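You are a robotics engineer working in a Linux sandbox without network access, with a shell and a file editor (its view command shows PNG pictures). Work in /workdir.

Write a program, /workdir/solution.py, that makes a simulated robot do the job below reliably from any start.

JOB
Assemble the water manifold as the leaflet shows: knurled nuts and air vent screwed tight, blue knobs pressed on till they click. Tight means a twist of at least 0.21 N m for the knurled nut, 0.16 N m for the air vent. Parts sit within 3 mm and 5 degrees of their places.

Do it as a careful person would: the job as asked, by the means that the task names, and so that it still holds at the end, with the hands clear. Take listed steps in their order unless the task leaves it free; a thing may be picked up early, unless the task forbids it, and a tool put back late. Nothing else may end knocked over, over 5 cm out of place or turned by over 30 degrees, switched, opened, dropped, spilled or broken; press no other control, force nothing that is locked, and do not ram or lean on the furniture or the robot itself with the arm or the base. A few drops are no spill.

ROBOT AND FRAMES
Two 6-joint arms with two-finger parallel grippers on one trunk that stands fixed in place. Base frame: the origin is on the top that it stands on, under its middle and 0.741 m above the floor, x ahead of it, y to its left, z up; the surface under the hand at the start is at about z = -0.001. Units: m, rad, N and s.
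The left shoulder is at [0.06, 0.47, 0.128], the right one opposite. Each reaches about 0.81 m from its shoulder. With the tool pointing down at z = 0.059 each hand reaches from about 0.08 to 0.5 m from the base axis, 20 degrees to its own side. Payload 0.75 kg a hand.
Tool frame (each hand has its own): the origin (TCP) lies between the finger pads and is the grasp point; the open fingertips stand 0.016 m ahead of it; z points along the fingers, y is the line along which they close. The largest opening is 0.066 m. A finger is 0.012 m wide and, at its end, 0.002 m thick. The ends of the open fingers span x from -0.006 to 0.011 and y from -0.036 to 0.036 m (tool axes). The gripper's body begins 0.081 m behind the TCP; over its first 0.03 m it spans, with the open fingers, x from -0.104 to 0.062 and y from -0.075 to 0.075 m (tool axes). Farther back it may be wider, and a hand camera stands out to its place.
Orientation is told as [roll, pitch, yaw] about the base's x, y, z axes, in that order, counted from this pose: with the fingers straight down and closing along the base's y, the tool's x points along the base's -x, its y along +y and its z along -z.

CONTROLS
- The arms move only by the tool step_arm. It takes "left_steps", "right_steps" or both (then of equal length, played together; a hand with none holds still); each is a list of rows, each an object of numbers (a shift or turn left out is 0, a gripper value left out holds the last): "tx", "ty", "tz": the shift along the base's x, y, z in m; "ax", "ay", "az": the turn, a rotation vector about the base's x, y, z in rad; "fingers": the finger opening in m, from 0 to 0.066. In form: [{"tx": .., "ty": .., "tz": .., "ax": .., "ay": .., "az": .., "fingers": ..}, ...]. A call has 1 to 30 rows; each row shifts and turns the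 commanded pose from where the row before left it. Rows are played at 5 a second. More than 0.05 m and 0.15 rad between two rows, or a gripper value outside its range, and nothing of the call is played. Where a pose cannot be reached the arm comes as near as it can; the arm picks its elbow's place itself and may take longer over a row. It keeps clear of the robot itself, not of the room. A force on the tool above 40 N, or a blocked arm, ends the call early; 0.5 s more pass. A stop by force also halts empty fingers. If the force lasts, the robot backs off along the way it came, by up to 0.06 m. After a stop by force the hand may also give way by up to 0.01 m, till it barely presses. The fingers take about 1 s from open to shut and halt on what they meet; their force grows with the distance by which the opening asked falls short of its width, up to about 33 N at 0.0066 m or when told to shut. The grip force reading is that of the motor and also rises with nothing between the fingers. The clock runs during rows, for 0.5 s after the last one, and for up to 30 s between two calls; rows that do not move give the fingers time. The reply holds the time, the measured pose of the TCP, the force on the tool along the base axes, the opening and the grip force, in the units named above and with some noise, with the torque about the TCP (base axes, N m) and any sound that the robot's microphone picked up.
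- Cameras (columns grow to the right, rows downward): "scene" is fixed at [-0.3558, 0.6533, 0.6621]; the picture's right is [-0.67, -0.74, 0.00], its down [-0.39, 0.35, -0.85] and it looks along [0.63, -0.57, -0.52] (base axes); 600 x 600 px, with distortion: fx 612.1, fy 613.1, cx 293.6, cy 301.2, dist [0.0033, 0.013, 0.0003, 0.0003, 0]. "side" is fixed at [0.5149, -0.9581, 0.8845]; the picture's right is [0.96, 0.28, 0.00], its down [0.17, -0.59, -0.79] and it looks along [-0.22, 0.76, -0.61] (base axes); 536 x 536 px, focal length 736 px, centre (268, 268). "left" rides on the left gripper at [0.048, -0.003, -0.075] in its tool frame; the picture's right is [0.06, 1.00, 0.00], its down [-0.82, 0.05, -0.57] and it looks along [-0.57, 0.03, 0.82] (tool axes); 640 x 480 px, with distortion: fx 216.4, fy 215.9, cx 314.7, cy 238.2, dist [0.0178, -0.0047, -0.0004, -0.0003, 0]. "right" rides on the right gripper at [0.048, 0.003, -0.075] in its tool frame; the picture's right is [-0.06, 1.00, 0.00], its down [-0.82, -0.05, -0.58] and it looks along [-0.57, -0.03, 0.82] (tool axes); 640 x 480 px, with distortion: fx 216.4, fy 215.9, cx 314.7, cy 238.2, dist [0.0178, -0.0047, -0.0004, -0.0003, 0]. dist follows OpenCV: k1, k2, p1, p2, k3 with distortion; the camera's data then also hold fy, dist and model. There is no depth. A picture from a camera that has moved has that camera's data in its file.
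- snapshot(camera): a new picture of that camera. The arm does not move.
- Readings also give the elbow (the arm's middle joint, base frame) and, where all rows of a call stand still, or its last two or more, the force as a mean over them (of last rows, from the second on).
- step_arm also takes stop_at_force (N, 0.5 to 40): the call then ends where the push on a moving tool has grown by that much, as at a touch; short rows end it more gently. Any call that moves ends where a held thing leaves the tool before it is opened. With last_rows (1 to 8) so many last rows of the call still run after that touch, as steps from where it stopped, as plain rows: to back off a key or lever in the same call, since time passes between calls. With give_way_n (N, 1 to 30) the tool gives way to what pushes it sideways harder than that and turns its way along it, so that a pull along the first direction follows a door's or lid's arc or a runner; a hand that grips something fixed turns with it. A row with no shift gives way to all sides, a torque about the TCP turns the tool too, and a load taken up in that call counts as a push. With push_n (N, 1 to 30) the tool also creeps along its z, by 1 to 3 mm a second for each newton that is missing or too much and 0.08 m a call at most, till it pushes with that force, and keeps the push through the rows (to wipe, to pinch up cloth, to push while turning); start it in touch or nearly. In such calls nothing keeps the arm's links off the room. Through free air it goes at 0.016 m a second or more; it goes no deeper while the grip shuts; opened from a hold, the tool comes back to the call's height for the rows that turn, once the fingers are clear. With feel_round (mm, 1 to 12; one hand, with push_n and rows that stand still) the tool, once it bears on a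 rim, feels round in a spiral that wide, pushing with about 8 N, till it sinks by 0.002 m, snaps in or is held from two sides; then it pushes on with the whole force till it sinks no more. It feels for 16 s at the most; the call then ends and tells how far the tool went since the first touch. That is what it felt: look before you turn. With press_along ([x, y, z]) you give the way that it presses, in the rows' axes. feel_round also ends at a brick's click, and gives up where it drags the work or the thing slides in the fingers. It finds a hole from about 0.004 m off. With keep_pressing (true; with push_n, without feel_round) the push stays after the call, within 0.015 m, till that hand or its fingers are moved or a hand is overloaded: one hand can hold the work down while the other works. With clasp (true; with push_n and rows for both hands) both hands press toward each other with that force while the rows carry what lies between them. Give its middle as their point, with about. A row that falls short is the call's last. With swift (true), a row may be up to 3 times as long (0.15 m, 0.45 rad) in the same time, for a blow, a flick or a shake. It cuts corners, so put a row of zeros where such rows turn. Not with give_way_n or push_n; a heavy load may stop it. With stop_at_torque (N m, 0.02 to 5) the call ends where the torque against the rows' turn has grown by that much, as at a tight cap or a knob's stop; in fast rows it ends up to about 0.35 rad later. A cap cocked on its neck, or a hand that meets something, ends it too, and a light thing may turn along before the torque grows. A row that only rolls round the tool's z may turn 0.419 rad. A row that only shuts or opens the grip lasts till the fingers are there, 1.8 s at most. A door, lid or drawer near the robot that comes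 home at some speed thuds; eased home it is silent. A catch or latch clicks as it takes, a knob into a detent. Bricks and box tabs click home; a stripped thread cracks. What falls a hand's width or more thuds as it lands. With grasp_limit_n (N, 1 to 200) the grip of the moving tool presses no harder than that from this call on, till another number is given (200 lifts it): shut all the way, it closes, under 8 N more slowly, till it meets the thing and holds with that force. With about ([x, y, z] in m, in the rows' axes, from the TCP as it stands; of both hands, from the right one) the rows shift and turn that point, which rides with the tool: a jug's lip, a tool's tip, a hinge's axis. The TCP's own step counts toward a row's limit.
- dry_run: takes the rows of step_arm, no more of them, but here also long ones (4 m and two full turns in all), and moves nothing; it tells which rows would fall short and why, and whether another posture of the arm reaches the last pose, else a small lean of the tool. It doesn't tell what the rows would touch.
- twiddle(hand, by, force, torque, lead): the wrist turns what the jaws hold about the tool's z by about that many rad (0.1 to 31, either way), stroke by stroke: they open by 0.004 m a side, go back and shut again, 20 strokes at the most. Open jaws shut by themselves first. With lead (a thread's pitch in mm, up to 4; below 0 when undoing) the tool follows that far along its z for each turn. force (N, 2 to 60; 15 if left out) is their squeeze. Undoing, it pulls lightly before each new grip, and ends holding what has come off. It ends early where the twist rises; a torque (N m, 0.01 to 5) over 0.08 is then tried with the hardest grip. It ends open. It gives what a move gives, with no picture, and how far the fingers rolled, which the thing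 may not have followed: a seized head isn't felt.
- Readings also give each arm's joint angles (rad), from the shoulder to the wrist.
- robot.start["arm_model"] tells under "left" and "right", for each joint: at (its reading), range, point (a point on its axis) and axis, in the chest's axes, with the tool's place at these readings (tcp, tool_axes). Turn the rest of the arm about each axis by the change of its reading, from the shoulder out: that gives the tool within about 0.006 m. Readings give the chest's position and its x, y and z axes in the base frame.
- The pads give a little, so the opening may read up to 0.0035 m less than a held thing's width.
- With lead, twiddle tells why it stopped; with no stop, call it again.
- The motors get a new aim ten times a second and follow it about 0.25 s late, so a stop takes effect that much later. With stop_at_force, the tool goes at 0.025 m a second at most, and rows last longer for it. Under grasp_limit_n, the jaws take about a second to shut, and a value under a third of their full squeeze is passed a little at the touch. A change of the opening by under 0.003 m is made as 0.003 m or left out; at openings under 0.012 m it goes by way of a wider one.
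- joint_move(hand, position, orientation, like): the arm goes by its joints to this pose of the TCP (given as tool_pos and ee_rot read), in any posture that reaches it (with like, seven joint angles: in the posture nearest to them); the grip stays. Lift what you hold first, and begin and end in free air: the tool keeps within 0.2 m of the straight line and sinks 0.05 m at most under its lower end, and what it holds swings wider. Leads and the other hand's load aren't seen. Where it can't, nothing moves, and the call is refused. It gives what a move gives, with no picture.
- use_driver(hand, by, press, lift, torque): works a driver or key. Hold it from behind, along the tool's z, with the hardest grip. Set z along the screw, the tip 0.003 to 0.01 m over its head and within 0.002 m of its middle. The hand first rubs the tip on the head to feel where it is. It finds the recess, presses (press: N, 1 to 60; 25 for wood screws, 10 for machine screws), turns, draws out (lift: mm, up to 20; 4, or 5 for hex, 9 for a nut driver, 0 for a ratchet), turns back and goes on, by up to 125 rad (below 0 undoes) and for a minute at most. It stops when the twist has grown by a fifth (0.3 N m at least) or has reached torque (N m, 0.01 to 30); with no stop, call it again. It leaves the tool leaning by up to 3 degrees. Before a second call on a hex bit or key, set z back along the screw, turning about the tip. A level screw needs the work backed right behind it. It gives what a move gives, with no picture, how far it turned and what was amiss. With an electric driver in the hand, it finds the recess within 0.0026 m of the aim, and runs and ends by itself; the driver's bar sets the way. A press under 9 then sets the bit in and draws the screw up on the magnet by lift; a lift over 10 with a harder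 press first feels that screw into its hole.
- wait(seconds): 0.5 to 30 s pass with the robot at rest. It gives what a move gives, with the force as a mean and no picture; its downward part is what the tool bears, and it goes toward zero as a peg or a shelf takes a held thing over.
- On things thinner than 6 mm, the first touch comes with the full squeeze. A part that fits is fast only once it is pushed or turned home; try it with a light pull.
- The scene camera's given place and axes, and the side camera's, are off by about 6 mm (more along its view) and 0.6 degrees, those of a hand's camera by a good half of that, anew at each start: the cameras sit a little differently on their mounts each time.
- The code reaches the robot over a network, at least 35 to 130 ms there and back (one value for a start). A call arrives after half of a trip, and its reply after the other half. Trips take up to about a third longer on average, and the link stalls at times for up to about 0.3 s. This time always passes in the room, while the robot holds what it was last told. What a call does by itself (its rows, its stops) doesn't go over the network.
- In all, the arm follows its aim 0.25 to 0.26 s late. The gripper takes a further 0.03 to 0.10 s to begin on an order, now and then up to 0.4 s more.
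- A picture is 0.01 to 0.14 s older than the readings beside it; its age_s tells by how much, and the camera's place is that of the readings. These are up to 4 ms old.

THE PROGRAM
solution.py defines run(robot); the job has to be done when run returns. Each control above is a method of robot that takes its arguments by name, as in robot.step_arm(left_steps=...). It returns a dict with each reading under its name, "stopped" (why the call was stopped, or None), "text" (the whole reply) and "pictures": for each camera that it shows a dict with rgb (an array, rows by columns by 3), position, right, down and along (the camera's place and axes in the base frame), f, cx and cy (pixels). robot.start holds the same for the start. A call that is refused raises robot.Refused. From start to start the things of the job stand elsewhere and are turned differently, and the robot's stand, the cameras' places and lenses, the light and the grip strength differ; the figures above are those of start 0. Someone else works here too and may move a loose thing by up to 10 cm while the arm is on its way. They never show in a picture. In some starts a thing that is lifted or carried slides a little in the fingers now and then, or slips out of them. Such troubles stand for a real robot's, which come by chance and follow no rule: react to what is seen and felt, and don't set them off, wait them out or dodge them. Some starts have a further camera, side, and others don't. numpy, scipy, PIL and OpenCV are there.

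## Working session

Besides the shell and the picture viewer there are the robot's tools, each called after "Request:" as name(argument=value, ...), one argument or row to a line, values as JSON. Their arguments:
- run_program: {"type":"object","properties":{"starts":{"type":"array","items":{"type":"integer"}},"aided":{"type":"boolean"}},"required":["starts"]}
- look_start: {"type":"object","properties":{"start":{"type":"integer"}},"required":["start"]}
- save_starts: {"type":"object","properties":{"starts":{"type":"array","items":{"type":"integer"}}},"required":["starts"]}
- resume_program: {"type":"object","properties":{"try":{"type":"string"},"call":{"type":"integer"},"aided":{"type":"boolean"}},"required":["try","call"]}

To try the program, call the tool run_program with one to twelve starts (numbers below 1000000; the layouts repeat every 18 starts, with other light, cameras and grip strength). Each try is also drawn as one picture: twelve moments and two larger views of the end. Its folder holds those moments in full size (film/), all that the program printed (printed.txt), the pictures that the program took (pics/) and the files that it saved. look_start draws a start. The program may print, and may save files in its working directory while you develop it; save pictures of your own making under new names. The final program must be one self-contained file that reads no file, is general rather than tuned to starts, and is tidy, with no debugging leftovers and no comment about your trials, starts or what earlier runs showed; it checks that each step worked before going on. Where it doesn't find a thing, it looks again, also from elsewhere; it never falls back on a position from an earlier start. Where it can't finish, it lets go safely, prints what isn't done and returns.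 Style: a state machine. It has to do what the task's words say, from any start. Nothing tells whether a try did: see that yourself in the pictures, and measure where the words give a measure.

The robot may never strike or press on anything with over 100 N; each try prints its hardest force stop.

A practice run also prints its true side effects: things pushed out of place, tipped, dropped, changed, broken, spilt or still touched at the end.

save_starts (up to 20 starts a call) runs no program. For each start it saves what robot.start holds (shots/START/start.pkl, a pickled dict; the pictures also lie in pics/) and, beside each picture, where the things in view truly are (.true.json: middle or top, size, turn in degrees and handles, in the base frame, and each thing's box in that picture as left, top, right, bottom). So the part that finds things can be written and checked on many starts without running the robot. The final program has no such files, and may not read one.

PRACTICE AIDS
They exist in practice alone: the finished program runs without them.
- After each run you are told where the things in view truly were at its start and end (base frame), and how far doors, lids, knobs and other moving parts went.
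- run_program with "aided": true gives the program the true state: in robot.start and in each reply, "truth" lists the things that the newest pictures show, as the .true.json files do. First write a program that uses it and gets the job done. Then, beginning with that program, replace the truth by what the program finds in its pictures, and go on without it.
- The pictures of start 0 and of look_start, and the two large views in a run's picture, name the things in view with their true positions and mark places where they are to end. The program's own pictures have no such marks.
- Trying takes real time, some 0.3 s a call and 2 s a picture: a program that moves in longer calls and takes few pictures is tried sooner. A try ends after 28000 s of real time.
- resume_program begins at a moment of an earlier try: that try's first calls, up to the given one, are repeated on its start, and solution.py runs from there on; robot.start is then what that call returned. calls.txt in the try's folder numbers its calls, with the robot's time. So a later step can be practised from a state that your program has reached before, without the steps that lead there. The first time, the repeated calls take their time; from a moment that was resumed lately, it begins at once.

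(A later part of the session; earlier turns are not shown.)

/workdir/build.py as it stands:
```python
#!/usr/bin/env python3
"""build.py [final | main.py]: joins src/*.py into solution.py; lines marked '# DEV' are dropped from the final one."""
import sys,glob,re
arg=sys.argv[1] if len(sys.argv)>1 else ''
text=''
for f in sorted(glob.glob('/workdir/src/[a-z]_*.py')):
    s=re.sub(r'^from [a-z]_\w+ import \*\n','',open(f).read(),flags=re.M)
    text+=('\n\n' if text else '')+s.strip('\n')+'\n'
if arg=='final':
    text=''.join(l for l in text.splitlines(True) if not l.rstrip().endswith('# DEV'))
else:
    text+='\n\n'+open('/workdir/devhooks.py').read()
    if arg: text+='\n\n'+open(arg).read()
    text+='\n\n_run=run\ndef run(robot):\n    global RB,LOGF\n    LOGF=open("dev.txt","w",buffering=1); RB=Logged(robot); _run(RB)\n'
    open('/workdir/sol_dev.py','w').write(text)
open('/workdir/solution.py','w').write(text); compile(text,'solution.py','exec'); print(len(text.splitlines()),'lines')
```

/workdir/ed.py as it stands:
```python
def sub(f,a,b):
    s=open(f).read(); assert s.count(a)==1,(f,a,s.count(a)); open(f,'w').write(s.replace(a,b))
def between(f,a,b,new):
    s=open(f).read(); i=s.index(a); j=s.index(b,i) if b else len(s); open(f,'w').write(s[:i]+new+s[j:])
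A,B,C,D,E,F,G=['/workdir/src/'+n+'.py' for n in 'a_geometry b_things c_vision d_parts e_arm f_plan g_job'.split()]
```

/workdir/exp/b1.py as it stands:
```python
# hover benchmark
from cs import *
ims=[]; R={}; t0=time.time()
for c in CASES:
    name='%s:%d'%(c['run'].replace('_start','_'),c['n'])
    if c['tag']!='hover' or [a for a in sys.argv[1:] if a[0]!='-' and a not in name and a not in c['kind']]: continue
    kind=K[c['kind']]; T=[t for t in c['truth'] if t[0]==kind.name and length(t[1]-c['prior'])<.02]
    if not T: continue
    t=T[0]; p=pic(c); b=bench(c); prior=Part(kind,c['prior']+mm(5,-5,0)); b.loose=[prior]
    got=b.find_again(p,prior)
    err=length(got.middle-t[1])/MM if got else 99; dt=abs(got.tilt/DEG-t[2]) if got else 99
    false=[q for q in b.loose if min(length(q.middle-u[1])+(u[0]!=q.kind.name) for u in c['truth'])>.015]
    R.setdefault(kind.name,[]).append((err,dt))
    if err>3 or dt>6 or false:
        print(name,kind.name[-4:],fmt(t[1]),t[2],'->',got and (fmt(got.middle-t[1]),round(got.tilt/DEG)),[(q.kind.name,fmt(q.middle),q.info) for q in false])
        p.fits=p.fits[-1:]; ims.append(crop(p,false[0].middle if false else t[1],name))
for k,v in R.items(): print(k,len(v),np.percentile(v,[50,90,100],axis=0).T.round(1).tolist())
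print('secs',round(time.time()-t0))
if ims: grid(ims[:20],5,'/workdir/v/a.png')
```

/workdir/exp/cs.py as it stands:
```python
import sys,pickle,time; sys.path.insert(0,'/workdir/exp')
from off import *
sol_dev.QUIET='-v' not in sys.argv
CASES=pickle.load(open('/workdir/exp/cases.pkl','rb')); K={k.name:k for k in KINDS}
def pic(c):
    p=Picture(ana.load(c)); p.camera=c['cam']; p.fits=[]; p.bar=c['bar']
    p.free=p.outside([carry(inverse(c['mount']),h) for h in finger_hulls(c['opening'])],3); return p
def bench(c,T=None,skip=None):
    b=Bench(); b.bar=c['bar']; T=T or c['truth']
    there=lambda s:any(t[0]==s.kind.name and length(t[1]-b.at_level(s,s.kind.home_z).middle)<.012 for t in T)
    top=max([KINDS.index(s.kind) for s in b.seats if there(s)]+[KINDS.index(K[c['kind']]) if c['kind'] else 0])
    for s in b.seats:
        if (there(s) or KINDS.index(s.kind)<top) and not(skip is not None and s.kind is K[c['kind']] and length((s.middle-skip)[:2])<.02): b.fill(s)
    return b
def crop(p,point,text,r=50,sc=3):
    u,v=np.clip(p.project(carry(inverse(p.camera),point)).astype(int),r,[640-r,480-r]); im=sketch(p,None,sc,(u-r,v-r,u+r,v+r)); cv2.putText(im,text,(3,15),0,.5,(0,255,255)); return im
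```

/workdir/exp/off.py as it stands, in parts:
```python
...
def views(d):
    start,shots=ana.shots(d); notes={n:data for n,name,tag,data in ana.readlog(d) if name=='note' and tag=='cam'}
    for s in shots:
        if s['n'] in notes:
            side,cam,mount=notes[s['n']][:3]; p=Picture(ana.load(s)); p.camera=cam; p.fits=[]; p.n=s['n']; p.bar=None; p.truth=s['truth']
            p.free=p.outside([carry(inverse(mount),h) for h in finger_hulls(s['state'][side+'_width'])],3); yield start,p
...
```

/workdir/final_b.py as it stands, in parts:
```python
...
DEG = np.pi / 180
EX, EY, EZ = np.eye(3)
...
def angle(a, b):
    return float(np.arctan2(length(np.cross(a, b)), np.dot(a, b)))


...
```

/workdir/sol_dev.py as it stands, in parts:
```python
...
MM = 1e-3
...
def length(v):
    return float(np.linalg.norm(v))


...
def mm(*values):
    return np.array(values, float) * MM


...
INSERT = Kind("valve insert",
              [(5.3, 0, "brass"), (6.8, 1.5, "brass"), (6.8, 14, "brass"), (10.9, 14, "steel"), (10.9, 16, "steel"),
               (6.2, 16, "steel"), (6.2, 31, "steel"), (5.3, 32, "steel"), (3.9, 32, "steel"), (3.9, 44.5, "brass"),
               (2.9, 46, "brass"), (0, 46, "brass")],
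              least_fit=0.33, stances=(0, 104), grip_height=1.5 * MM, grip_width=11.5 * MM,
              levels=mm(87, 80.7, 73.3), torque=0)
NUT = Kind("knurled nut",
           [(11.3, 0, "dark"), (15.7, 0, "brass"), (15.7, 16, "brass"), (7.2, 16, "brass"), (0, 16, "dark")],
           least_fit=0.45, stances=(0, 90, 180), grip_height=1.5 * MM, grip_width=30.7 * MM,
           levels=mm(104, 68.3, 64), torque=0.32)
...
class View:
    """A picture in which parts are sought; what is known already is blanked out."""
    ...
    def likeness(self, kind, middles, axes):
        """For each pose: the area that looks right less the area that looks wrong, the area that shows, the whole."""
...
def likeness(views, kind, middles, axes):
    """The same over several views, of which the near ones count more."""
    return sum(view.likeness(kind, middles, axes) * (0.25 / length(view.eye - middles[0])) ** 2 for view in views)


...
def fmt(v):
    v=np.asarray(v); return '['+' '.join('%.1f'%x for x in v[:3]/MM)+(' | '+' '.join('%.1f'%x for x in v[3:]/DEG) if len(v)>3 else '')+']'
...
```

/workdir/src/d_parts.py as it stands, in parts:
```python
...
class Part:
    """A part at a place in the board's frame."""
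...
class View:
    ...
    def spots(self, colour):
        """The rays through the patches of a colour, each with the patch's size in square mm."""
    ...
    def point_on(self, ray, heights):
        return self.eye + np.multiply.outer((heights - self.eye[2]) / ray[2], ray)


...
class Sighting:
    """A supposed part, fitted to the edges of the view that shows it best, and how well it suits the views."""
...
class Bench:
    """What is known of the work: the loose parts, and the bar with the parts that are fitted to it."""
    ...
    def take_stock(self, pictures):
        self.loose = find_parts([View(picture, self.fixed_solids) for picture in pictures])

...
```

```bash
cd /workdir && cp final_b.py solution.py; for d in runs/038* runs/039*; do echo $d; grep -E "found valve insert|  move|  held |proud|TROUBLE|  CHECK|instead|TAKE_OFF|  press" $d/dev.txt | cut -c1-125; done
```

```text
runs/038_start2000
25   found valve insert [79.2 19.8 23.0] 0 err[-0.1 -0.4 -0.0] t0/0 q 0.39 e 0.70 shows 1.00
25   found valve insert [-164.0 165.8 15.0] 2 err[-0.3 1.6 -0.0] t2/0 q 0.46 e 0.74 shows 1.00
25   found valve insert [-69.0 210.3 23.0] 0 err[0.1 0.3 -0.0] t0/0 q 0.49 e 0.82 shows 1.00
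28   CHECK valve insert 0.60 like 0.42 up 11.5 15 err[-2.3 0.0 3.6] t15/16
28 == TAKE_OFF t234 real 183 cpu 16
41   held 0.56 [2.6 0.1 14.7] change [-1.2 0.1 1.1] 1.0 err[-2.2 0.8 2.7] t1/2
43   proud [0.1 0.3 5.1] [ 1.5  2.3 19.5]
45   proud [0.2 1.0 1.3] [1.1 2.1 2.6]
48   press 25 [0.4 0.0 -3.8] 
53   CHECK valve insert 0.77 like 0.45 up 0.5 0 err[-1.1 -0.4 0.6] t0/1
runs/039_start2010
29   found valve insert [-254.2 220.7 0.9] 104 err[-0.7 -0.8 -0.1] t104/104 q 0.57 e 0.75 shows 1.00
29   found valve insert [30.0 12.4 23.0] 0 err[-0.4 -0.6 -0.0] t0/0 q 0.39 e 0.58 shows 0.95
29   found valve insert [-148.0 117.1 23.0] 3 err[-0.4 -1.2 0.0] t3/0 q 0.40 e 0.72 shows 1.00
29   found valve insert [70.3 233.5 8.9] 104 (no truth) q 0.31 e 0.34 shows 0.92
29   found valve insert [-40.1 255.5 23.0] 0 err[-0.2 0.7 0.0] t0/0 q 0.44 e 0.81 shows 1.00
29   move l insert [-254.2 220.7 0.9] t104 -> seat 100 cost 11.0 pitch 67 lean 36/67 open 29
49   held 0.51 [-0.8 -0.1 12.0] change [-0.7 -0.1 1.0] 1.7 err[-0.7 0.2 0.9] t2/1
52   proud [-0.8 -0.6 4.2] [-4.7  5.5 16.1]
54   proud [0.3 2.3 -0.9] [0.5 1.4 3.2]
60   CHECK valve insert 0.69 like 0.38 up 8.2 4 err[-1.0 -0.3 1.8] t4/3
67   press 25 [-0.0 -0.3 -3.9] 
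72   CHECK valve insert 0.66 like 0.42 up 2.4 1 err[-0.2 -0.1 2.7] t1/0
```

```bash
cd /workdir && grep "found knurled" runs/039*/dev.txt | cut -c1-110; python3 build.py >/dev/null; cp final_b.py solution.py; cat > exp/s2.py <<'E'
from off import *
sol_dev.QUIET=True
d='runs/039_start2010'
V=[p for _,p in views(d) if p.n<=29]; print([(p.n,round(angle(p.camera[:3,2],-EZ)/DEG)) for p in V])
for drop in ([],[2,6]):
    b=Bench(); b.take_stock([p for i,p in enumerate(V) if i not in drop])
    print(drop,len(b.loose),[(p.kind.name[-6:],fmt(p.middle)) for p in b.loose if p.middle[0]>.04 and p.middle[1]>.2])
E
OMP_NUM_THREADS=1 timeout 200 python3 exp/s2.py 2>&1 | tail -5; sed -n '/^def sightings/,/^def on_bench/p' src/d_parts.py | grep -v "# DEV"
```

```text
29   found knurled nut [31.6 -46.3 8.0] 0 err[0.6 0.1 -0.0] t0/0 q 0.46 e 0.86 shows 1.00
29   found knurled nut [88.2 92.5 7.9] 0 err[-0.0 -0.2 -0.1] t0/0 q 0.80 e 0.85 shows 1.00
29   found knurled nut [105.0 244.8 8.0] 0 err[-0.2 0.3 0.0] t0/0 q 0.38 e 0.90 shows 1.00
                ~~~~~~~~~^^^
  File "/workdir/ana.py", line 20, in shots
    assert files[k].endswith(kw['camera']+'.png'),(files[k],kw)
           ~~~~~~~~~~~~~~~~~^^^^^^^^^^^^^^^^^^^^^
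AssertionError: ('runs/039_start2010/pics/074_right.png', {'camera': 'left'})
def sightings(views, view, colour, ray):
    """The parts that could explain a patch of colour: each kind that has the colour, in each stance and heading."""
    point = view.point_on(ray, 10 * MM)
    views = [other for other in views if other is view or other.likeness(KNOB, point[None], EZ[None])[1] > 0]
    for kind in (kind for kind in KINDS if colour in kind.bands):
        for headed in (tilted_axes(stance * DEG, 24) for stance in kind.stances):
            for axes in np.array_split(headed, min(len(headed), 4)):
                axes, heights = map(np.array, zip(*product(axes, kind.bands[colour])))
                middles, to_band = np.tile(point, (len(axes), 1)), heights[:, None] * axes
                for _ in range(2):
                    middles = view.point_on(ray, (kind.rest(middles, axes) + to_band)[:, 2]) - to_band
                yield Sighting(views, climb(views, kind, middles, axes))


def likeliest(found):
    most = max(sighting.area for sighting in found)
    return max((sighting for sighting in found if sighting.convincing and sighting.area > 0.3 * most),
               key=lambda sighting: sighting.area / most + 2 * sighting.edges - 0.4 * sighting.upset, default=None)


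def on_bench(point):
```

```bash
cd /workdir && sed -n 12,24p ana.py; ls runs/039_start2010/pics | grep png | tr '\n' ' '; sed -n '/^class Sighting/,/^def sightings/p' src/d_parts.py | grep -v "# DEV"
```

```text
    """list of dict(n, cam, pic(with file), state)"""
    L=readlog(d); files=sorted([f for f in glob.glob(d+'/pics/*.png') if not os.path.basename(f).startswith('000_')],key=lambda f:int(os.path.basename(f).split('_')[0]))
    out=[];state=None;k=0
    for n,name,kw,r in L:
        if name=='note': continue
        if 'left_tool_pos' in r: state=r
        if name=='snapshot':
            if k>=len(files): break
            assert files[k].endswith(kw['camera']+'.png'),(files[k],kw)
            out.append(dict(n=n,cam=kw['camera'],pic=dict(r['pictures'][kw['camera']]),file=files[k],state=state,truth=r.get('truth'))); k+=1
    return L[0][3],out
def load(s):
    p=dict(s['pic']); p['rgb']=cv2.imread(s['file'])[:,:,::-1].copy(); return p
074_right.png 075_left.png 076_right.png 082_right.png 087_left.png 090_left.png 092_left.png 094_left.png 097_left.png 102_right.png 104_right.png 106_right.png 108_right.png 116_left.png 132_left.png 145_left.png 158_left.png class Sighting:
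    """A supposed part, fitted to the edges of the view that shows it best, and how well it suits the views."""

    def __init__(self, views, part):
        areas, shows, wholes = np.hstack([likeness([view], part.kind, part.middle[None], part.axis[None])
                                          for view in views])
        best = shows.argmax()
        self.part, self.edges = fit_resting(views[best].picture, part, views[best].known)
        self.area, self.upset = areas.sum(), not part.kind.tall and part.tilt > 50 * DEG
        self.convincing = (shows[best] > 0.5 * wholes[best] and self.area > 0.15 * shows.sum()
                           and self.edges > part.kind.least_fit)
        self.part.certainty = (self.edges + self.area / max(shows.sum(), 1)) / 2


def sightings(views, view, colour, ray):
```

```bash
cd /workdir && cat > exp/s2.py <<'E'
from off import *
import glob
sol_dev.QUIET=True
g=glob.glob; ana.glob.glob=lambda p:[f for f in g(p) if '074_right' not in f]
d='runs/039_start2010'
V=[p for _,p in views(d) if p.n<=29]; print([(p.n,round(angle(p.camera[:3,2],-EZ)/DEG)) for p in V])
old=sol_dev.likeliest
def spy(found):
    best=old(found)
    if best and length(best.part.middle[:2]-mm(58,233))<.03:
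        most=max(s.area for s in found)
        for s in sorted(found,key=lambda s:-(s.area/most+2*s.edges))[:4]+[s for s in found if s.part.kind is NUT and s.part.tilt<.5]:
            print('   ',s.part.kind.name,fmt(s.part.middle),round(s.part.tilt/DEG),'area %.0f'%s.area,s.convincing,s.part.info)
    return best
sol_dev.likeliest=spy
for drop in ([],[2,6]):
    b=Bench(); b.take_stock([p for i,p in enumerate(V) if i not in drop])
    print(drop,len(b.loose),[(p.kind.name[-6:],fmt(p.middle)) for p in b.loose if p.middle[0]>.04 and p.middle[1]>.2])
for p in V[:4]: print(p.n,View(p,b.fixed_solids).likeness(NUT,mm(51.6,233.4,8)[None],EZ[None]).ravel().round())
E
OMP_NUM_THREADS=1 timeout 200 python3 exp/s2.py 2>&1 | tail -18
```

```text
    knurled nut [50.8 232.7 8.1] 0 area 420 False q 0.15 e 0.81 shows 1.00
    air vent [57.8 235.6 15.1] 90 area 799 False q 0.21 e 0.22 shows 0.92
    air vent [66.9 231.2 15.0] 90 area 760 False q 0.23 e 0.21 shows 0.83
    valve insert [45.0 232.3 23.0] 0 area 622 False q 0.44 e 0.29 shows 1.00
    knurled nut [50.8 232.7 8.1] 0 area 420 False q 0.15 e 0.81 shows 1.00
    knurled nut [50.8 232.7 8.1] 0 area -412 False q -0.14 e 0.81 shows 1.00
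[] 13 [('ed nut', '[105.0 244.8 8.0]'), ('insert', '[70.3 233.5 8.9]')]
    knurled nut [50.8 232.7 8.1] 0 area 361 True q 0.16 e 0.82 shows 1.00
    air vent [57.7 235.8 15.0] 90 area 672 False q 0.23 e 0.23 shows 0.92
    air vent [67.7 229.9 15.0] 90 area 606 False q 0.26 e 0.23 shows 0.80
    valve insert [45.2 232.3 23.0] 0 area 492 False q 0.45 e 0.30 shows 1.00
    knurled nut [50.8 232.7 8.1] 0 area 361 True q 0.16 e 0.82 shows 1.00
    knurled nut [50.8 232.7 8.1] 0 area -273 False q -0.12 e 0.82 shows 1.00
[2, 6] 12 [('ed nut', '[105.0 244.8 8.0]'), ('ed nut', '[50.8 232.7 8.1]')]
13 [161. 914. 914.]
15 [ 41. 899. 899.]
17 [ 70. 878. 878.]
19 [216. 899. 899.]
```

```bash
cd /workdir && python3 - <<'E'
from ed import *
sub(D,'''        self.convincing = (shows[best] > 0.5 * wholes[best] and self.area > 0.15 * shows.sum()
                           and self.edges > part.kind.least_fit)
''','''        coloured = self.area > (0.15 if self.edges < 0.7 else 0.02) * shows.sum()
        self.convincing = shows[best] > 0.5 * wholes[best] and coloured and self.edges > part.kind.least_fit
''')
E
python3 build.py >/dev/null; cp final_b.py solution.py
export OMP_NUM_THREADS=1; timeout 1700 python3 exp/b4.py > /tmp/b4.txt 2>&1 & timeout 1700 python3 exp/b1.py > /tmp/b1.txt 2>&1; wait; tail -14 /tmp/b4.txt | cut -c1-170; echo; tail -14 /tmp/b1.txt | cut -c1-170; wc -l /tmp/b4.txt /tmp/b1.txt
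```

```text
Still running in the background as job /tmp/bash_jobs.1000/10fce29a1ffd (pid 12056).
```

```bash
cat /tmp/bash_jobs.1000/10fce29a1ffd/stdout | cut -c1-150; tail -3 /tmp/bash_jobs.1000/10fce29a1ffd/stderr; cd /workdir; cat exp/b4.py | cut -c1-190 | tail -14
```

```text
025_51:154 BAD valve insert [150.5 -419.0 0.9] 104 q 0.17 e 0.38 shows 1.00 | sert [-202.8 122.5 1.0] 104
025_51:154 MISS valve insert [-202.8 122.5 1.0] 104
030_1016:24 MISS valve insert [-39.4 197.2 23.0] 0
037_2008:71 BAD knurled nut [160.9 -404.9 7.8] 90 q 0.19 e 0.47 shows 1.00 |  nut [148.2 -133.9 8.0] 0
037_2008:71 MISS valve insert [-46.0 96.5 9.0] 104
037_2008:71 MISS valve insert [-38.7 255.4 22.0] 0
037_2008:138 MISS valve insert [-46.1 95.5 9.0] 104
037_2008:138 MISS valve insert [-38.7 255.4 22.0] 0
037_2010:57 MISS valve insert [-253.5 221.5 1.0] 104
air vent 92 [[0.24, 0.57, 1.27, 3.93], [0.28, 0.33, 0.44, 0.59], [0.38, 0.44, 0.6, 0.82]]
valve knob 391 [[0.34, 0.55, 1.17, 3.65], [0.42, 0.65, 0.89, 0.98], [0.61, 0.69, 0.81, 0.95]]
knurled nut 316 [[0.1, 0.24, 1.05, 4.59], [0.16, 0.4, 0.8, 0.96], [0.57, 0.79, 0.89, 0.96]]
valve insert 251 [[0.06, 0.34, 1.21, 4.5], [0.28, 0.33, 0.43, 0.71], [0.42, 0.55, 0.69, 0.86]]
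secs each 8.2 99

030_1013:300  nut [135.0 -151.0 8.0] 0 -> ('[0.8 3.2 0.5]', 0) []
030_1015:71 sert [114.9 129.2 23.0] 0 -> ('[-0.1 1.3 0.0]', 0) [('valve insert', '[35.1 17.8 8.9]', 'q 0.64 e 0.50 shows 0.54')]
030_1017:28 sert [-148.4 258.4 23.0] 0 -> ('[3.0 1.0 -0.1]', 0) []
030_1017:302  nut [50.1 -10.0 8.0] 0 -> ('[-0.0 -0.0 0.3]', 0) [('valve insert', '[112.3 80.1 8.8]', 'q 0.69 e 0.45 shows 0.54')]
036_1039:28 sert [-205.0 238.0 1.0] 104 -> ('[1.7 3.4 -0.1]', 104) []
037_1039:28 sert [-205.0 238.0 1.0] 104 -> ('[1.7 3.4 -0.1]', 104) []
037_2008:30 sert [-204.2 134.9 1.0] 104 -> ('[-2.1 -0.7 0.2]', 105) [('air vent', '[-121.0 195.2 15.1]', 'q 0.32 e 0.43 shows 0.61')]
037_2011:28 sert [-205.0 238.0 1.0] 104 -> ('[1.4 3.2 -0.0]', 104) []
037_2012:28 sert [-212.0 200.4 1.0] 104 -> ('[-3.7 -0.9 0.3]', 105) []
valve insert 220 [[1.0, 2.5, 4.7], [0.3, 0.9, 2.5]]
knurled nut 192 [[1.0, 2.0, 4.2], [0.2, 0.5, 15.9]]
air vent 33 [[1.4, 2.1, 2.7], [0.1, 0.3, 0.5]]
valve knob 153 [[1.2, 1.9, 2.8], [0.5, 1.1, 2.3]]
secs 637
  15 /tmp/b4.txt
  31 /tmp/b1.txt
  46 total
    if seen[key[0]]>5 or [a for a in sys.argv[1:] if a[0]!='-' and a not in name]: continue
    TR=list({(t[0],tuple(np.round(t[1]/.004))):t for x in cs for t in x['truth']}.values()); b=bench(c,TR); P=[pic(x) for x in cs]; b.take_stock(P); n+=1
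    TR=[t for t in TR if t[1][2]<.045]
    def shot(pt,text):
        p=max(P,key=lambda p:View(p,b.fixed_solids).likeness(KNOB,pt[None],EZ[None])[1,0]/length(p.camera[:3,3]-pt)**2); p.fits=[]; ims.append(crop(p,pt,name+text))
    for q in b.loose:
        t=min(TR,key=lambda u:length(q.middle-u[1])+(u[0]!=q.kind.name)); err=length(q.middle-t[1])/MM+99*(t[0]!=q.kind.name)
        if err>6 or abs(t[2]-q.tilt/DEG)>15: print(name,'BAD',q.kind.name,fmt(q.middle),round(q.tilt/DEG),q.info,'|',t[0][-4:],fmt(t[1]),t[2]); shot(q.middle,' bad')
        else: R.setdefault(q.kind.name,[]).append((err,float(q.info.split()[1]),float(q.info.split()[3])))
    for t in TR:
        if min([length(q.middle-t[1]) for q in b.loose if q.kind.name==t[0]]+[1])>.02: print(name,'MISS',t[0],fmt(t[1]),t[2]); shot(t[1],' miss')
for k,v in R.items(): print(k,len(v),np.percentile(v,[0,5,50,100],axis=0).T.round(2).tolist())
print('secs each',round((time.time()-t0)/n,1),n)
if ims: grid(ims[:20],5,'/workdir/v/b.png')
```

```bash
cd /workdir && head -1 /tmp/b4.txt | cut -c1-150; grep -c "e 0\.[789][0-9] shows" /tmp/b1.txt; cat > exp/s3.py <<'E'
from cs import *
old=sol_dev.likeliest
for run,group,at in (('037_start2008',71,mm(-38.7,255.4,23)),('030_start1016',24,mm(-39.4,197.2,23))):
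    g=[c['group'] for c in CASES if c['run']==run and c['n']==group][0]
    cs=[c for c in CASES if c['run']==run and c['tag']=='survey' and c['group']==g]
    b=bench(cs[-1]); V=[View(pic(c),b.fixed_solids) for c in cs]
    s=Sighting(V,Part(INSERT,at,EZ)); print(run,s.convincing,s.part.info)
    for v in V:
        sp=[(round(size),round(length(v.point_on(ray,.038)[:2]-at[:2])/MM)) for size,ray in v.spots('brass') if length(v.point_on(ray,.038)[:2]-at[:2])<.02]
        l=v.likeness(INSERT,at[None],EZ[None]).ravel().round()
        if l[1]>0: print('   ',l,sp)
E
OMP_NUM_THREADS=1 timeout 200 python3 exp/s3.py 2>&1 | tail -12; sed -n '/    def spots/,/^    def \|^def /p' src/d_parts.py | head -16
```

```text
025_51:124 BAD valve insert [145.3 -443.1 0.9] 104 q 0.37 e 0.37 shows 1.00 | sert [-202.8 122.5 1.0] 104
0
037_start2008 True q 0.35 e 0.81 shows 1.00
    [130. 375. 375.] [(9, 4)]
    [136. 389. 389.] []
030_start1016 True q 0.25 e 0.81 shows 1.00
    [126. 389. 389.] [(12, 3)]
    [ 81. 415. 415.] []
    [ 65. 366. 546.] []
    [105. 347. 546.] []
    def spots(self, colour):
        """The rays through the patches of a colour, each with the patch's size in square mm."""
        mask = np.uint8(self.picture.colours[colour] * self.open > 0.5)
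        _, _, stats, middles = cv2.connectedComponentsWithStats(mask)
        rays = self.picture.rays(middles[1:])
        for count, local, ray in zip(stats[1:, 4], rays, rays @ self.back[:3, :3]):
            if ray[2] < -0.45 * length(ray) and count > 5:
                yield count * (self.eye[2] / ray[2] / self.picture.focal[0] / MM) ** 2 / length(local), ray

    def point_on(self, ray, heights):
```

```bash
cd /workdir && python3 build.py final && cp solution.py final_c.py && rm -rf src_bak_040 && cp -r src src_bak_040; awk 'length>120{print FILENAME": "FNR}' solution.py; grep -n "DEV\|truth\|open(\| log(" solution.py | head; diff final_b.py solution.py | grep '^>' | cut -c1-125
```

```text
1893 lines
>         coloured = self.area > (0.15 if self.edges < 0.7 else 0.02) * shows.sum()
>         self.convincing = shows[best] > 0.5 * wholes[best] and coloured and self.edges > part.kind.least_fit
>     if part.kind is not INSERT:
>         return best if score > 0.4 else None
>     sight = unit(part.middle - picture.camera[:3, 3])  # so slim a part shows its distance only roughly
>     halfway = best.middle - sight * np.dot(best.middle - part.middle, sight) / 2
>     return Part(INSERT, halfway, best.axis) if score > 0.3 else None
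>     cocked = [np.r_[np.cross(pivot * EZ, tip) + proud * MM * EZ, tip] for lean, proud in ((10, 6), (17, 8))
>               for tip in lean * DEG * tilted_axes(90 * DEG, 12)]
>     return part if score > 0.46 and score + right / max(shows, 1) > 0.85 and not sunk else None
>     def enters_seat(self, prove):
>         """Whether the lowered part is in its seat. It is felt in if it stands proud, or has to prove it by sinking."""
>         seated = self.bench.at_level(self.seat, self.seat.kind.loose_z).middle
>         before = self.carried().middle - seated
>         if length(before[:2]) < 4 * MM and (prove or before[2] > 2.2 * MM):
>             self.arm.press(4, 6, feel_round=3)
>         after = self.carried().middle - seated
>         sank = before[2] - after[2] > 2 * MM
>         return length(after[:2]) < 6 * MM and after[2] < 3.3 * MM and (sank or not prove)
> 
>             farther_back = [(nearest, -44)] if self.setbacks else []
>             for x, lean in ((max(nearest, -0.06), 0), (nearest, -22), *farther_back, (0.02, 22)):
>         if not self.enters_seat(prove=kind is INSERT and not straight):
>             raise Trouble(f"the {kind.name} does not go on")
>         if part.tilt < (13 if kind is INSERT and not self.fastened else 7) * DEG:
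```

Request:
run_program(
  starts=[3000,3001,3002,3003,3004,3005,3006,3007,3008,3009,3010,3011],
)

```text
start 3000: the simulator could not run this start; take another

start 3001: the simulator could not run this start; take another

start 3002: the simulator could not run this start; take another

start 3003: the simulator could not run this start; take another

start 3004: the simulator could not run this start; take another

start 3005: the simulator could not run this start; take another

start 3006: the simulator could not run this start; take another

start 3007: the simulator could not run this start; take another

start 3008: the simulator could not run this start; take another

start 3009: the simulator could not run this start; take another

start 3010: the simulator could not run this start; take another

start 3011: the simulator could not run this start; take another
```

```bash
cd /workdir; df -h /workdir /tmp | tail -2; free -m | head -2; du -sh runs; ps -eo pid,etime,pcpu,rss,args --sort=-pcpu | head -5 | cut -c1-130; ls runs | tail -3; ls runs/040* 2>/dev/null | head; cmp solution.py final_c.py && echo final_c in place
```

```text
/dev/vda        252G  5.0G   77G   7% /
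/dev/vda        252G  5.0G   77G   7% /
               total        used        free      shared  buff/cache   available
Mem:            3984         365        3412          13         451        3618
3.1G	runs
  PID     ELAPSED %CPU   RSS COMMAND
10383    01:43:27  0.5     0 [kdamond.0]
    1    19:17:57  0.4 14368 /process_api --firecracker-init --addr 0.0.0.0:2024 --max-ws-buffer-size 32768 --block-local-connecti
12124       06:23  0.0     0 [kworker/1:0-virtio_vsock]
037_start2013
038_start2000
039_start2010
final_c in place
```

```bash
cd /workdir && cmp solution.py final_c.py && wc -l solution.py && python3 -c "import ast;ast.parse(open('solution.py').read());print('ok')" && ls | head -80 && df -h /workdir | tail -1
```

```text
1893 solution.py
ok
__pycache__
ana.py
build.py
devhooks.py
devlib.py
ed.py
exp
final_a.py
final_b.py
final_c.py
layouts.py
mont.py
moved.py
odd.py
pics
runs
shots
sl.sh
sol_dev.py
solution.py
src
src_bak_019
src_bak_022
src_bak_023
src_bak_028
src_bak_029
src_bak_040
start0
tr.py
trace.py
v
/dev/vda        252G  5.0G   77G   7% /
```

Request:
run_program(
  starts=[1056,1057,1058],
)

```text
start 1056: the program ran to its end; ended at 1125 s after 579 calls; force stops 0; side effects: none; picture: runs/041_start1056/film.png
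truly, at the start (base frame, m): valve insert middle [0.044, 0.15, 0.028], turned 153.0 degrees; valve insert middle [-0.034, 0.244, 0.006], turned -83.0 degrees; valve insert middle [0.121, 0.306, 0.028], turned -78.0 degrees; valve insert middle [0.24, 0.084, 0.028], turned -166.0 degrees; knurled nut middle [0.215, 0.304, 0.013], turned 54.0 degrees; valve knob middle [0.194, -0.136, 0.015], turned -95.0 degrees; knurled nut middle [0.28, 0.174, 0.013], turned 14.0 degrees; valve knob middle [0.086, -0.127, 0.011], turned 37.0 degrees; knurled nut middle [0.265, 0.326, 0.013], turned -78.0 degrees; valve knob middle [0.275, -0.056, 0.015], turned 158.0 degrees; knurled nut middle [0.253, 0.026, 0.013], turned 88.0 degrees; valve knob middle [0.309, 0.075, 0.015], turned 86.0 degrees; air vent middle [0.347, -0.157, 0.032], turned -78.0 degrees; teal t-shirt middle [0.53, -0.046, 0.029], its own corners (two of the hem, then the upper outer ends) [[0.606, -0.026, -0.002], [0.537, -0.048, -0.002], [0.461, 0.04, -0.002], [0.599, -0.11, -0.002]], the middle of its top edge [0.443, -0.041, 0.002], 20% lying open; water manifold leaflet middle [0.467, 0.305, 0.13], turned -78.0 degrees; water manifold board middle [0.213, 0.065, 0.005], turned -78.0 degrees
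truly, at the end (base frame, m): valve insert middle [0.16, -0.029, 0.078], turned -59.0 degrees; valve insert middle [0.125, 0.148, 0.078], turned 102.0 degrees; valve insert middle [0.149, 0.03, 0.078], turned 0.0 degrees; valve insert middle [0.137, 0.089, 0.078], turned -88.0 degrees; knurled nut middle [0.125, 0.148, 0.069], turned 89.0 degrees; valve knob middle [0.149, 0.03, 0.098], turned -32.0 degrees; knurled nut middle [0.149, 0.03, 0.069], turned 78.0 degrees; valve knob middle [0.16, -0.029, 0.098], turned -123.0 degrees; knurled nut middle [0.137, 0.089, 0.069], turned -28.0 degrees; valve knob middle [0.137, 0.089, 0.098], turned 112.0 degrees; knurled nut middle [0.16, -0.028, 0.069], turned 66.0 degrees; valve knob middle [0.125, 0.148, 0.098], turned 159.0 degrees; air vent middle [0.171, -0.083, 0.084], turned -109.0 degrees; water manifold leaflet middle [0.467, 0.305, 0.13], turned -78.0 degrees; folded teal t-shirt middle [0.552, -0.332, 0.032], turned 103.0 degrees; folded teal t-shirt middle [0.55, -0.327, 0.011], turned 101.0 degrees
knurled nut: twisted with 0.44 N m
knurled nut: twisted with 0.38 N m
knurled nut: twisted with 0.41 N m
knurled nut: twisted with 0.38 N m
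air vent: twisted with 0.33 N m
The manifold is assembled.

start 1057: the program ran to its end; ended at 1230 s after 635 calls; force stops 0; side effects: none; picture: runs/041_start1057/film.png
truly, at the start (base frame, m): valve insert middle [0.112, 0.233, 0.0], turned 136.0 degrees; valve insert middle [0.245, 0.181, 0.022], turned -37.0 degrees; valve insert middle [0.223, 0.224, 0.022], turned 83.0 degrees; valve insert middle [0.357, 0.005, 0.022], turned 52.0 degrees; knurled nut middle [0.34, 0.227, 0.007], turned -163.0 degrees; valve knob middle [0.173, -0.201, 0.009], turned 136.0 degrees; knurled nut middle [0.366, -0.084, 0.007], turned -143.0 degrees; valve knob middle [0.319, -0.25, 0.009], turned -90.0 degrees; knurled nut middle [0.42, 0.241, 0.007], turned -90.0 degrees; valve knob middle [0.344, 0.12, 0.009], turned 47.0 degrees; knurled nut middle [0.419, 0.039, 0.007], turned 128.0 degrees; valve knob middle [0.424, -0.111, 0.009], turned -176.0 degrees; air vent middle [0.435, -0.255, 0.014], turned -53.0 degrees; manifold bar middle [0.247, -0.007, 0.031], turned -90.0 degrees; water manifold board middle [0.317, -0.005, -0.001], turned -90.0 degrees; water manifold leaflet middle [0.588, 0.196, 0.124], turned -89.0 degrees
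truly, at the end (base frame, m): valve insert middle [0.247, 0.093, 0.073], turned -175.0 degrees; valve insert middle [0.248, -0.027, 0.073], turned 31.0 degrees; valve insert middle [0.248, 0.033, 0.073], turned 127.0 degrees; valve insert middle [0.248, -0.086, 0.073], turned -124.0 degrees; knurled nut middle [0.247, 0.094, 0.063], turned -131.0 degrees; valve knob middle [0.248, 0.033, 0.093], turned -41.0 degrees; knurled nut middle [0.248, -0.086, 0.063], turned 130.0 degrees; valve knob middle [0.248, -0.027, 0.093], turned -134.0 degrees; knurled nut middle [0.247, 0.034, 0.063], turned -33.0 degrees; valve knob middle [0.247, 0.093, 0.093], turned 121.0 degrees; knurled nut middle [0.248, -0.026, 0.063], turned 42.0 degrees; valve knob middle [0.248, -0.086, 0.093], turned 154.0 degrees; air vent middle [0.248, -0.142, 0.078], turned 38.0 degrees; folded teal t-shirt middle [0.57, -0.461, 0.027], turned 91.0 degrees; folded teal t-shirt middle [0.569, -0.456, 0.005], turned 90.0 degrees; linen tray middle [0.57, -0.458, -0.003], turned 90.0 degrees
knurled nut: twisted with 0.39 N m
knurled nut: twisted with 0.39 N m
knurled nut: twisted with 0.39 N m
knurled nut: twisted with 0.38 N m
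put_on: the right arm did not get through (stopped in row 6 (right hand): the held thing left the tool; the commanded pose is now the measured one)
check: the air vent is not on its port
air vent: twisted with 0.33 N m
The manifold is assembled.

start 1058: the program ran to its end; ended at 1204 s after 623 calls; force stops 0; side effects: none; picture: runs/041_start1058/film.png
truly, at the start (base frame, m): valve insert middle [0.106, 0.237, 0.03], turned -80.0 degrees; valve insert middle [0.048, 0.175, 0.008], turned -67.0 degrees; valve insert middle [0.203, 0.244, 0.03], turned 162.0 degrees; valve insert middle [0.314, 0.234, 0.03], turned 87.0 degrees; knurled nut middle [0.281, 0.27, 0.015], turned -78.0 degrees; valve knob middle [0.234, -0.208, 0.016], turned -84.0 degrees; knurled nut middle [0.37, -0.055, 0.015], turned 73.0 degrees; valve knob middle [0.347, -0.217, 0.016], turned -78.0 degrees; knurled nut middle [0.37, 0.301, 0.015], turned 87.0 degrees; valve knob middle [0.364, 0.04, 0.016], turned 97.0 degrees; knurled nut middle [0.353, 0.184, 0.015], turned 175.0 degrees; valve knob middle [0.345, 0.111, 0.016], turned -25.0 degrees; air vent middle [0.437, -0.176, 0.022], turned -79.0 degrees; manifold bar middle [0.229, 0.008, 0.039], turned -78.0 degrees; water manifold leaflet middle [0.536, 0.3, 0.131], turned -71.0 degrees; water manifold board middle [0.297, 0.023, 0.007], turned -78.0 degrees
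truly, at the end (base frame, m): valve insert middle [0.221, 0.046, 0.08], turned 8.0 degrees; valve insert middle [0.211, 0.105, 0.08], turned 47.0 degrees; valve insert middle [0.232, -0.013, 0.08], turned -134.0 degrees; valve insert middle [0.243, -0.071, 0.08], turned 9.0 degrees; knurled nut middle [0.232, -0.013, 0.071], turned -55.0 degrees; valve knob middle [0.243, -0.071, 0.1], turned -107.0 degrees; knurled nut middle [0.221, 0.046, 0.071], turned -131.0 degrees; valve knob middle [0.232, -0.013, 0.1], turned -97.0 degrees; knurled nut middle [0.243, -0.072, 0.071], turned 154.0 degrees; valve knob middle [0.221, 0.046, 0.1], turned 130.0 degrees; knurled nut middle [0.21, 0.105, 0.071], turned -133.0 degrees; valve knob middle [0.211, 0.105, 0.1], turned 44.0 degrees; air vent middle [0.253, -0.127, 0.086], turned -177.0 degrees; water manifold leaflet middle [0.536, 0.3, 0.131], turned -71.0 degrees; folded teal t-shirt middle [0.635, -0.375, 0.034], turned 103.0 degrees
knurled nut: twisted with 0.40 N m
knurled nut: twisted with 0.39 N m
knurled nut: twisted with 0.42 N m
knurled nut: twisted with 0.45 N m
air vent: twisted with 0.33 N m
The manifold is assembled.
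```

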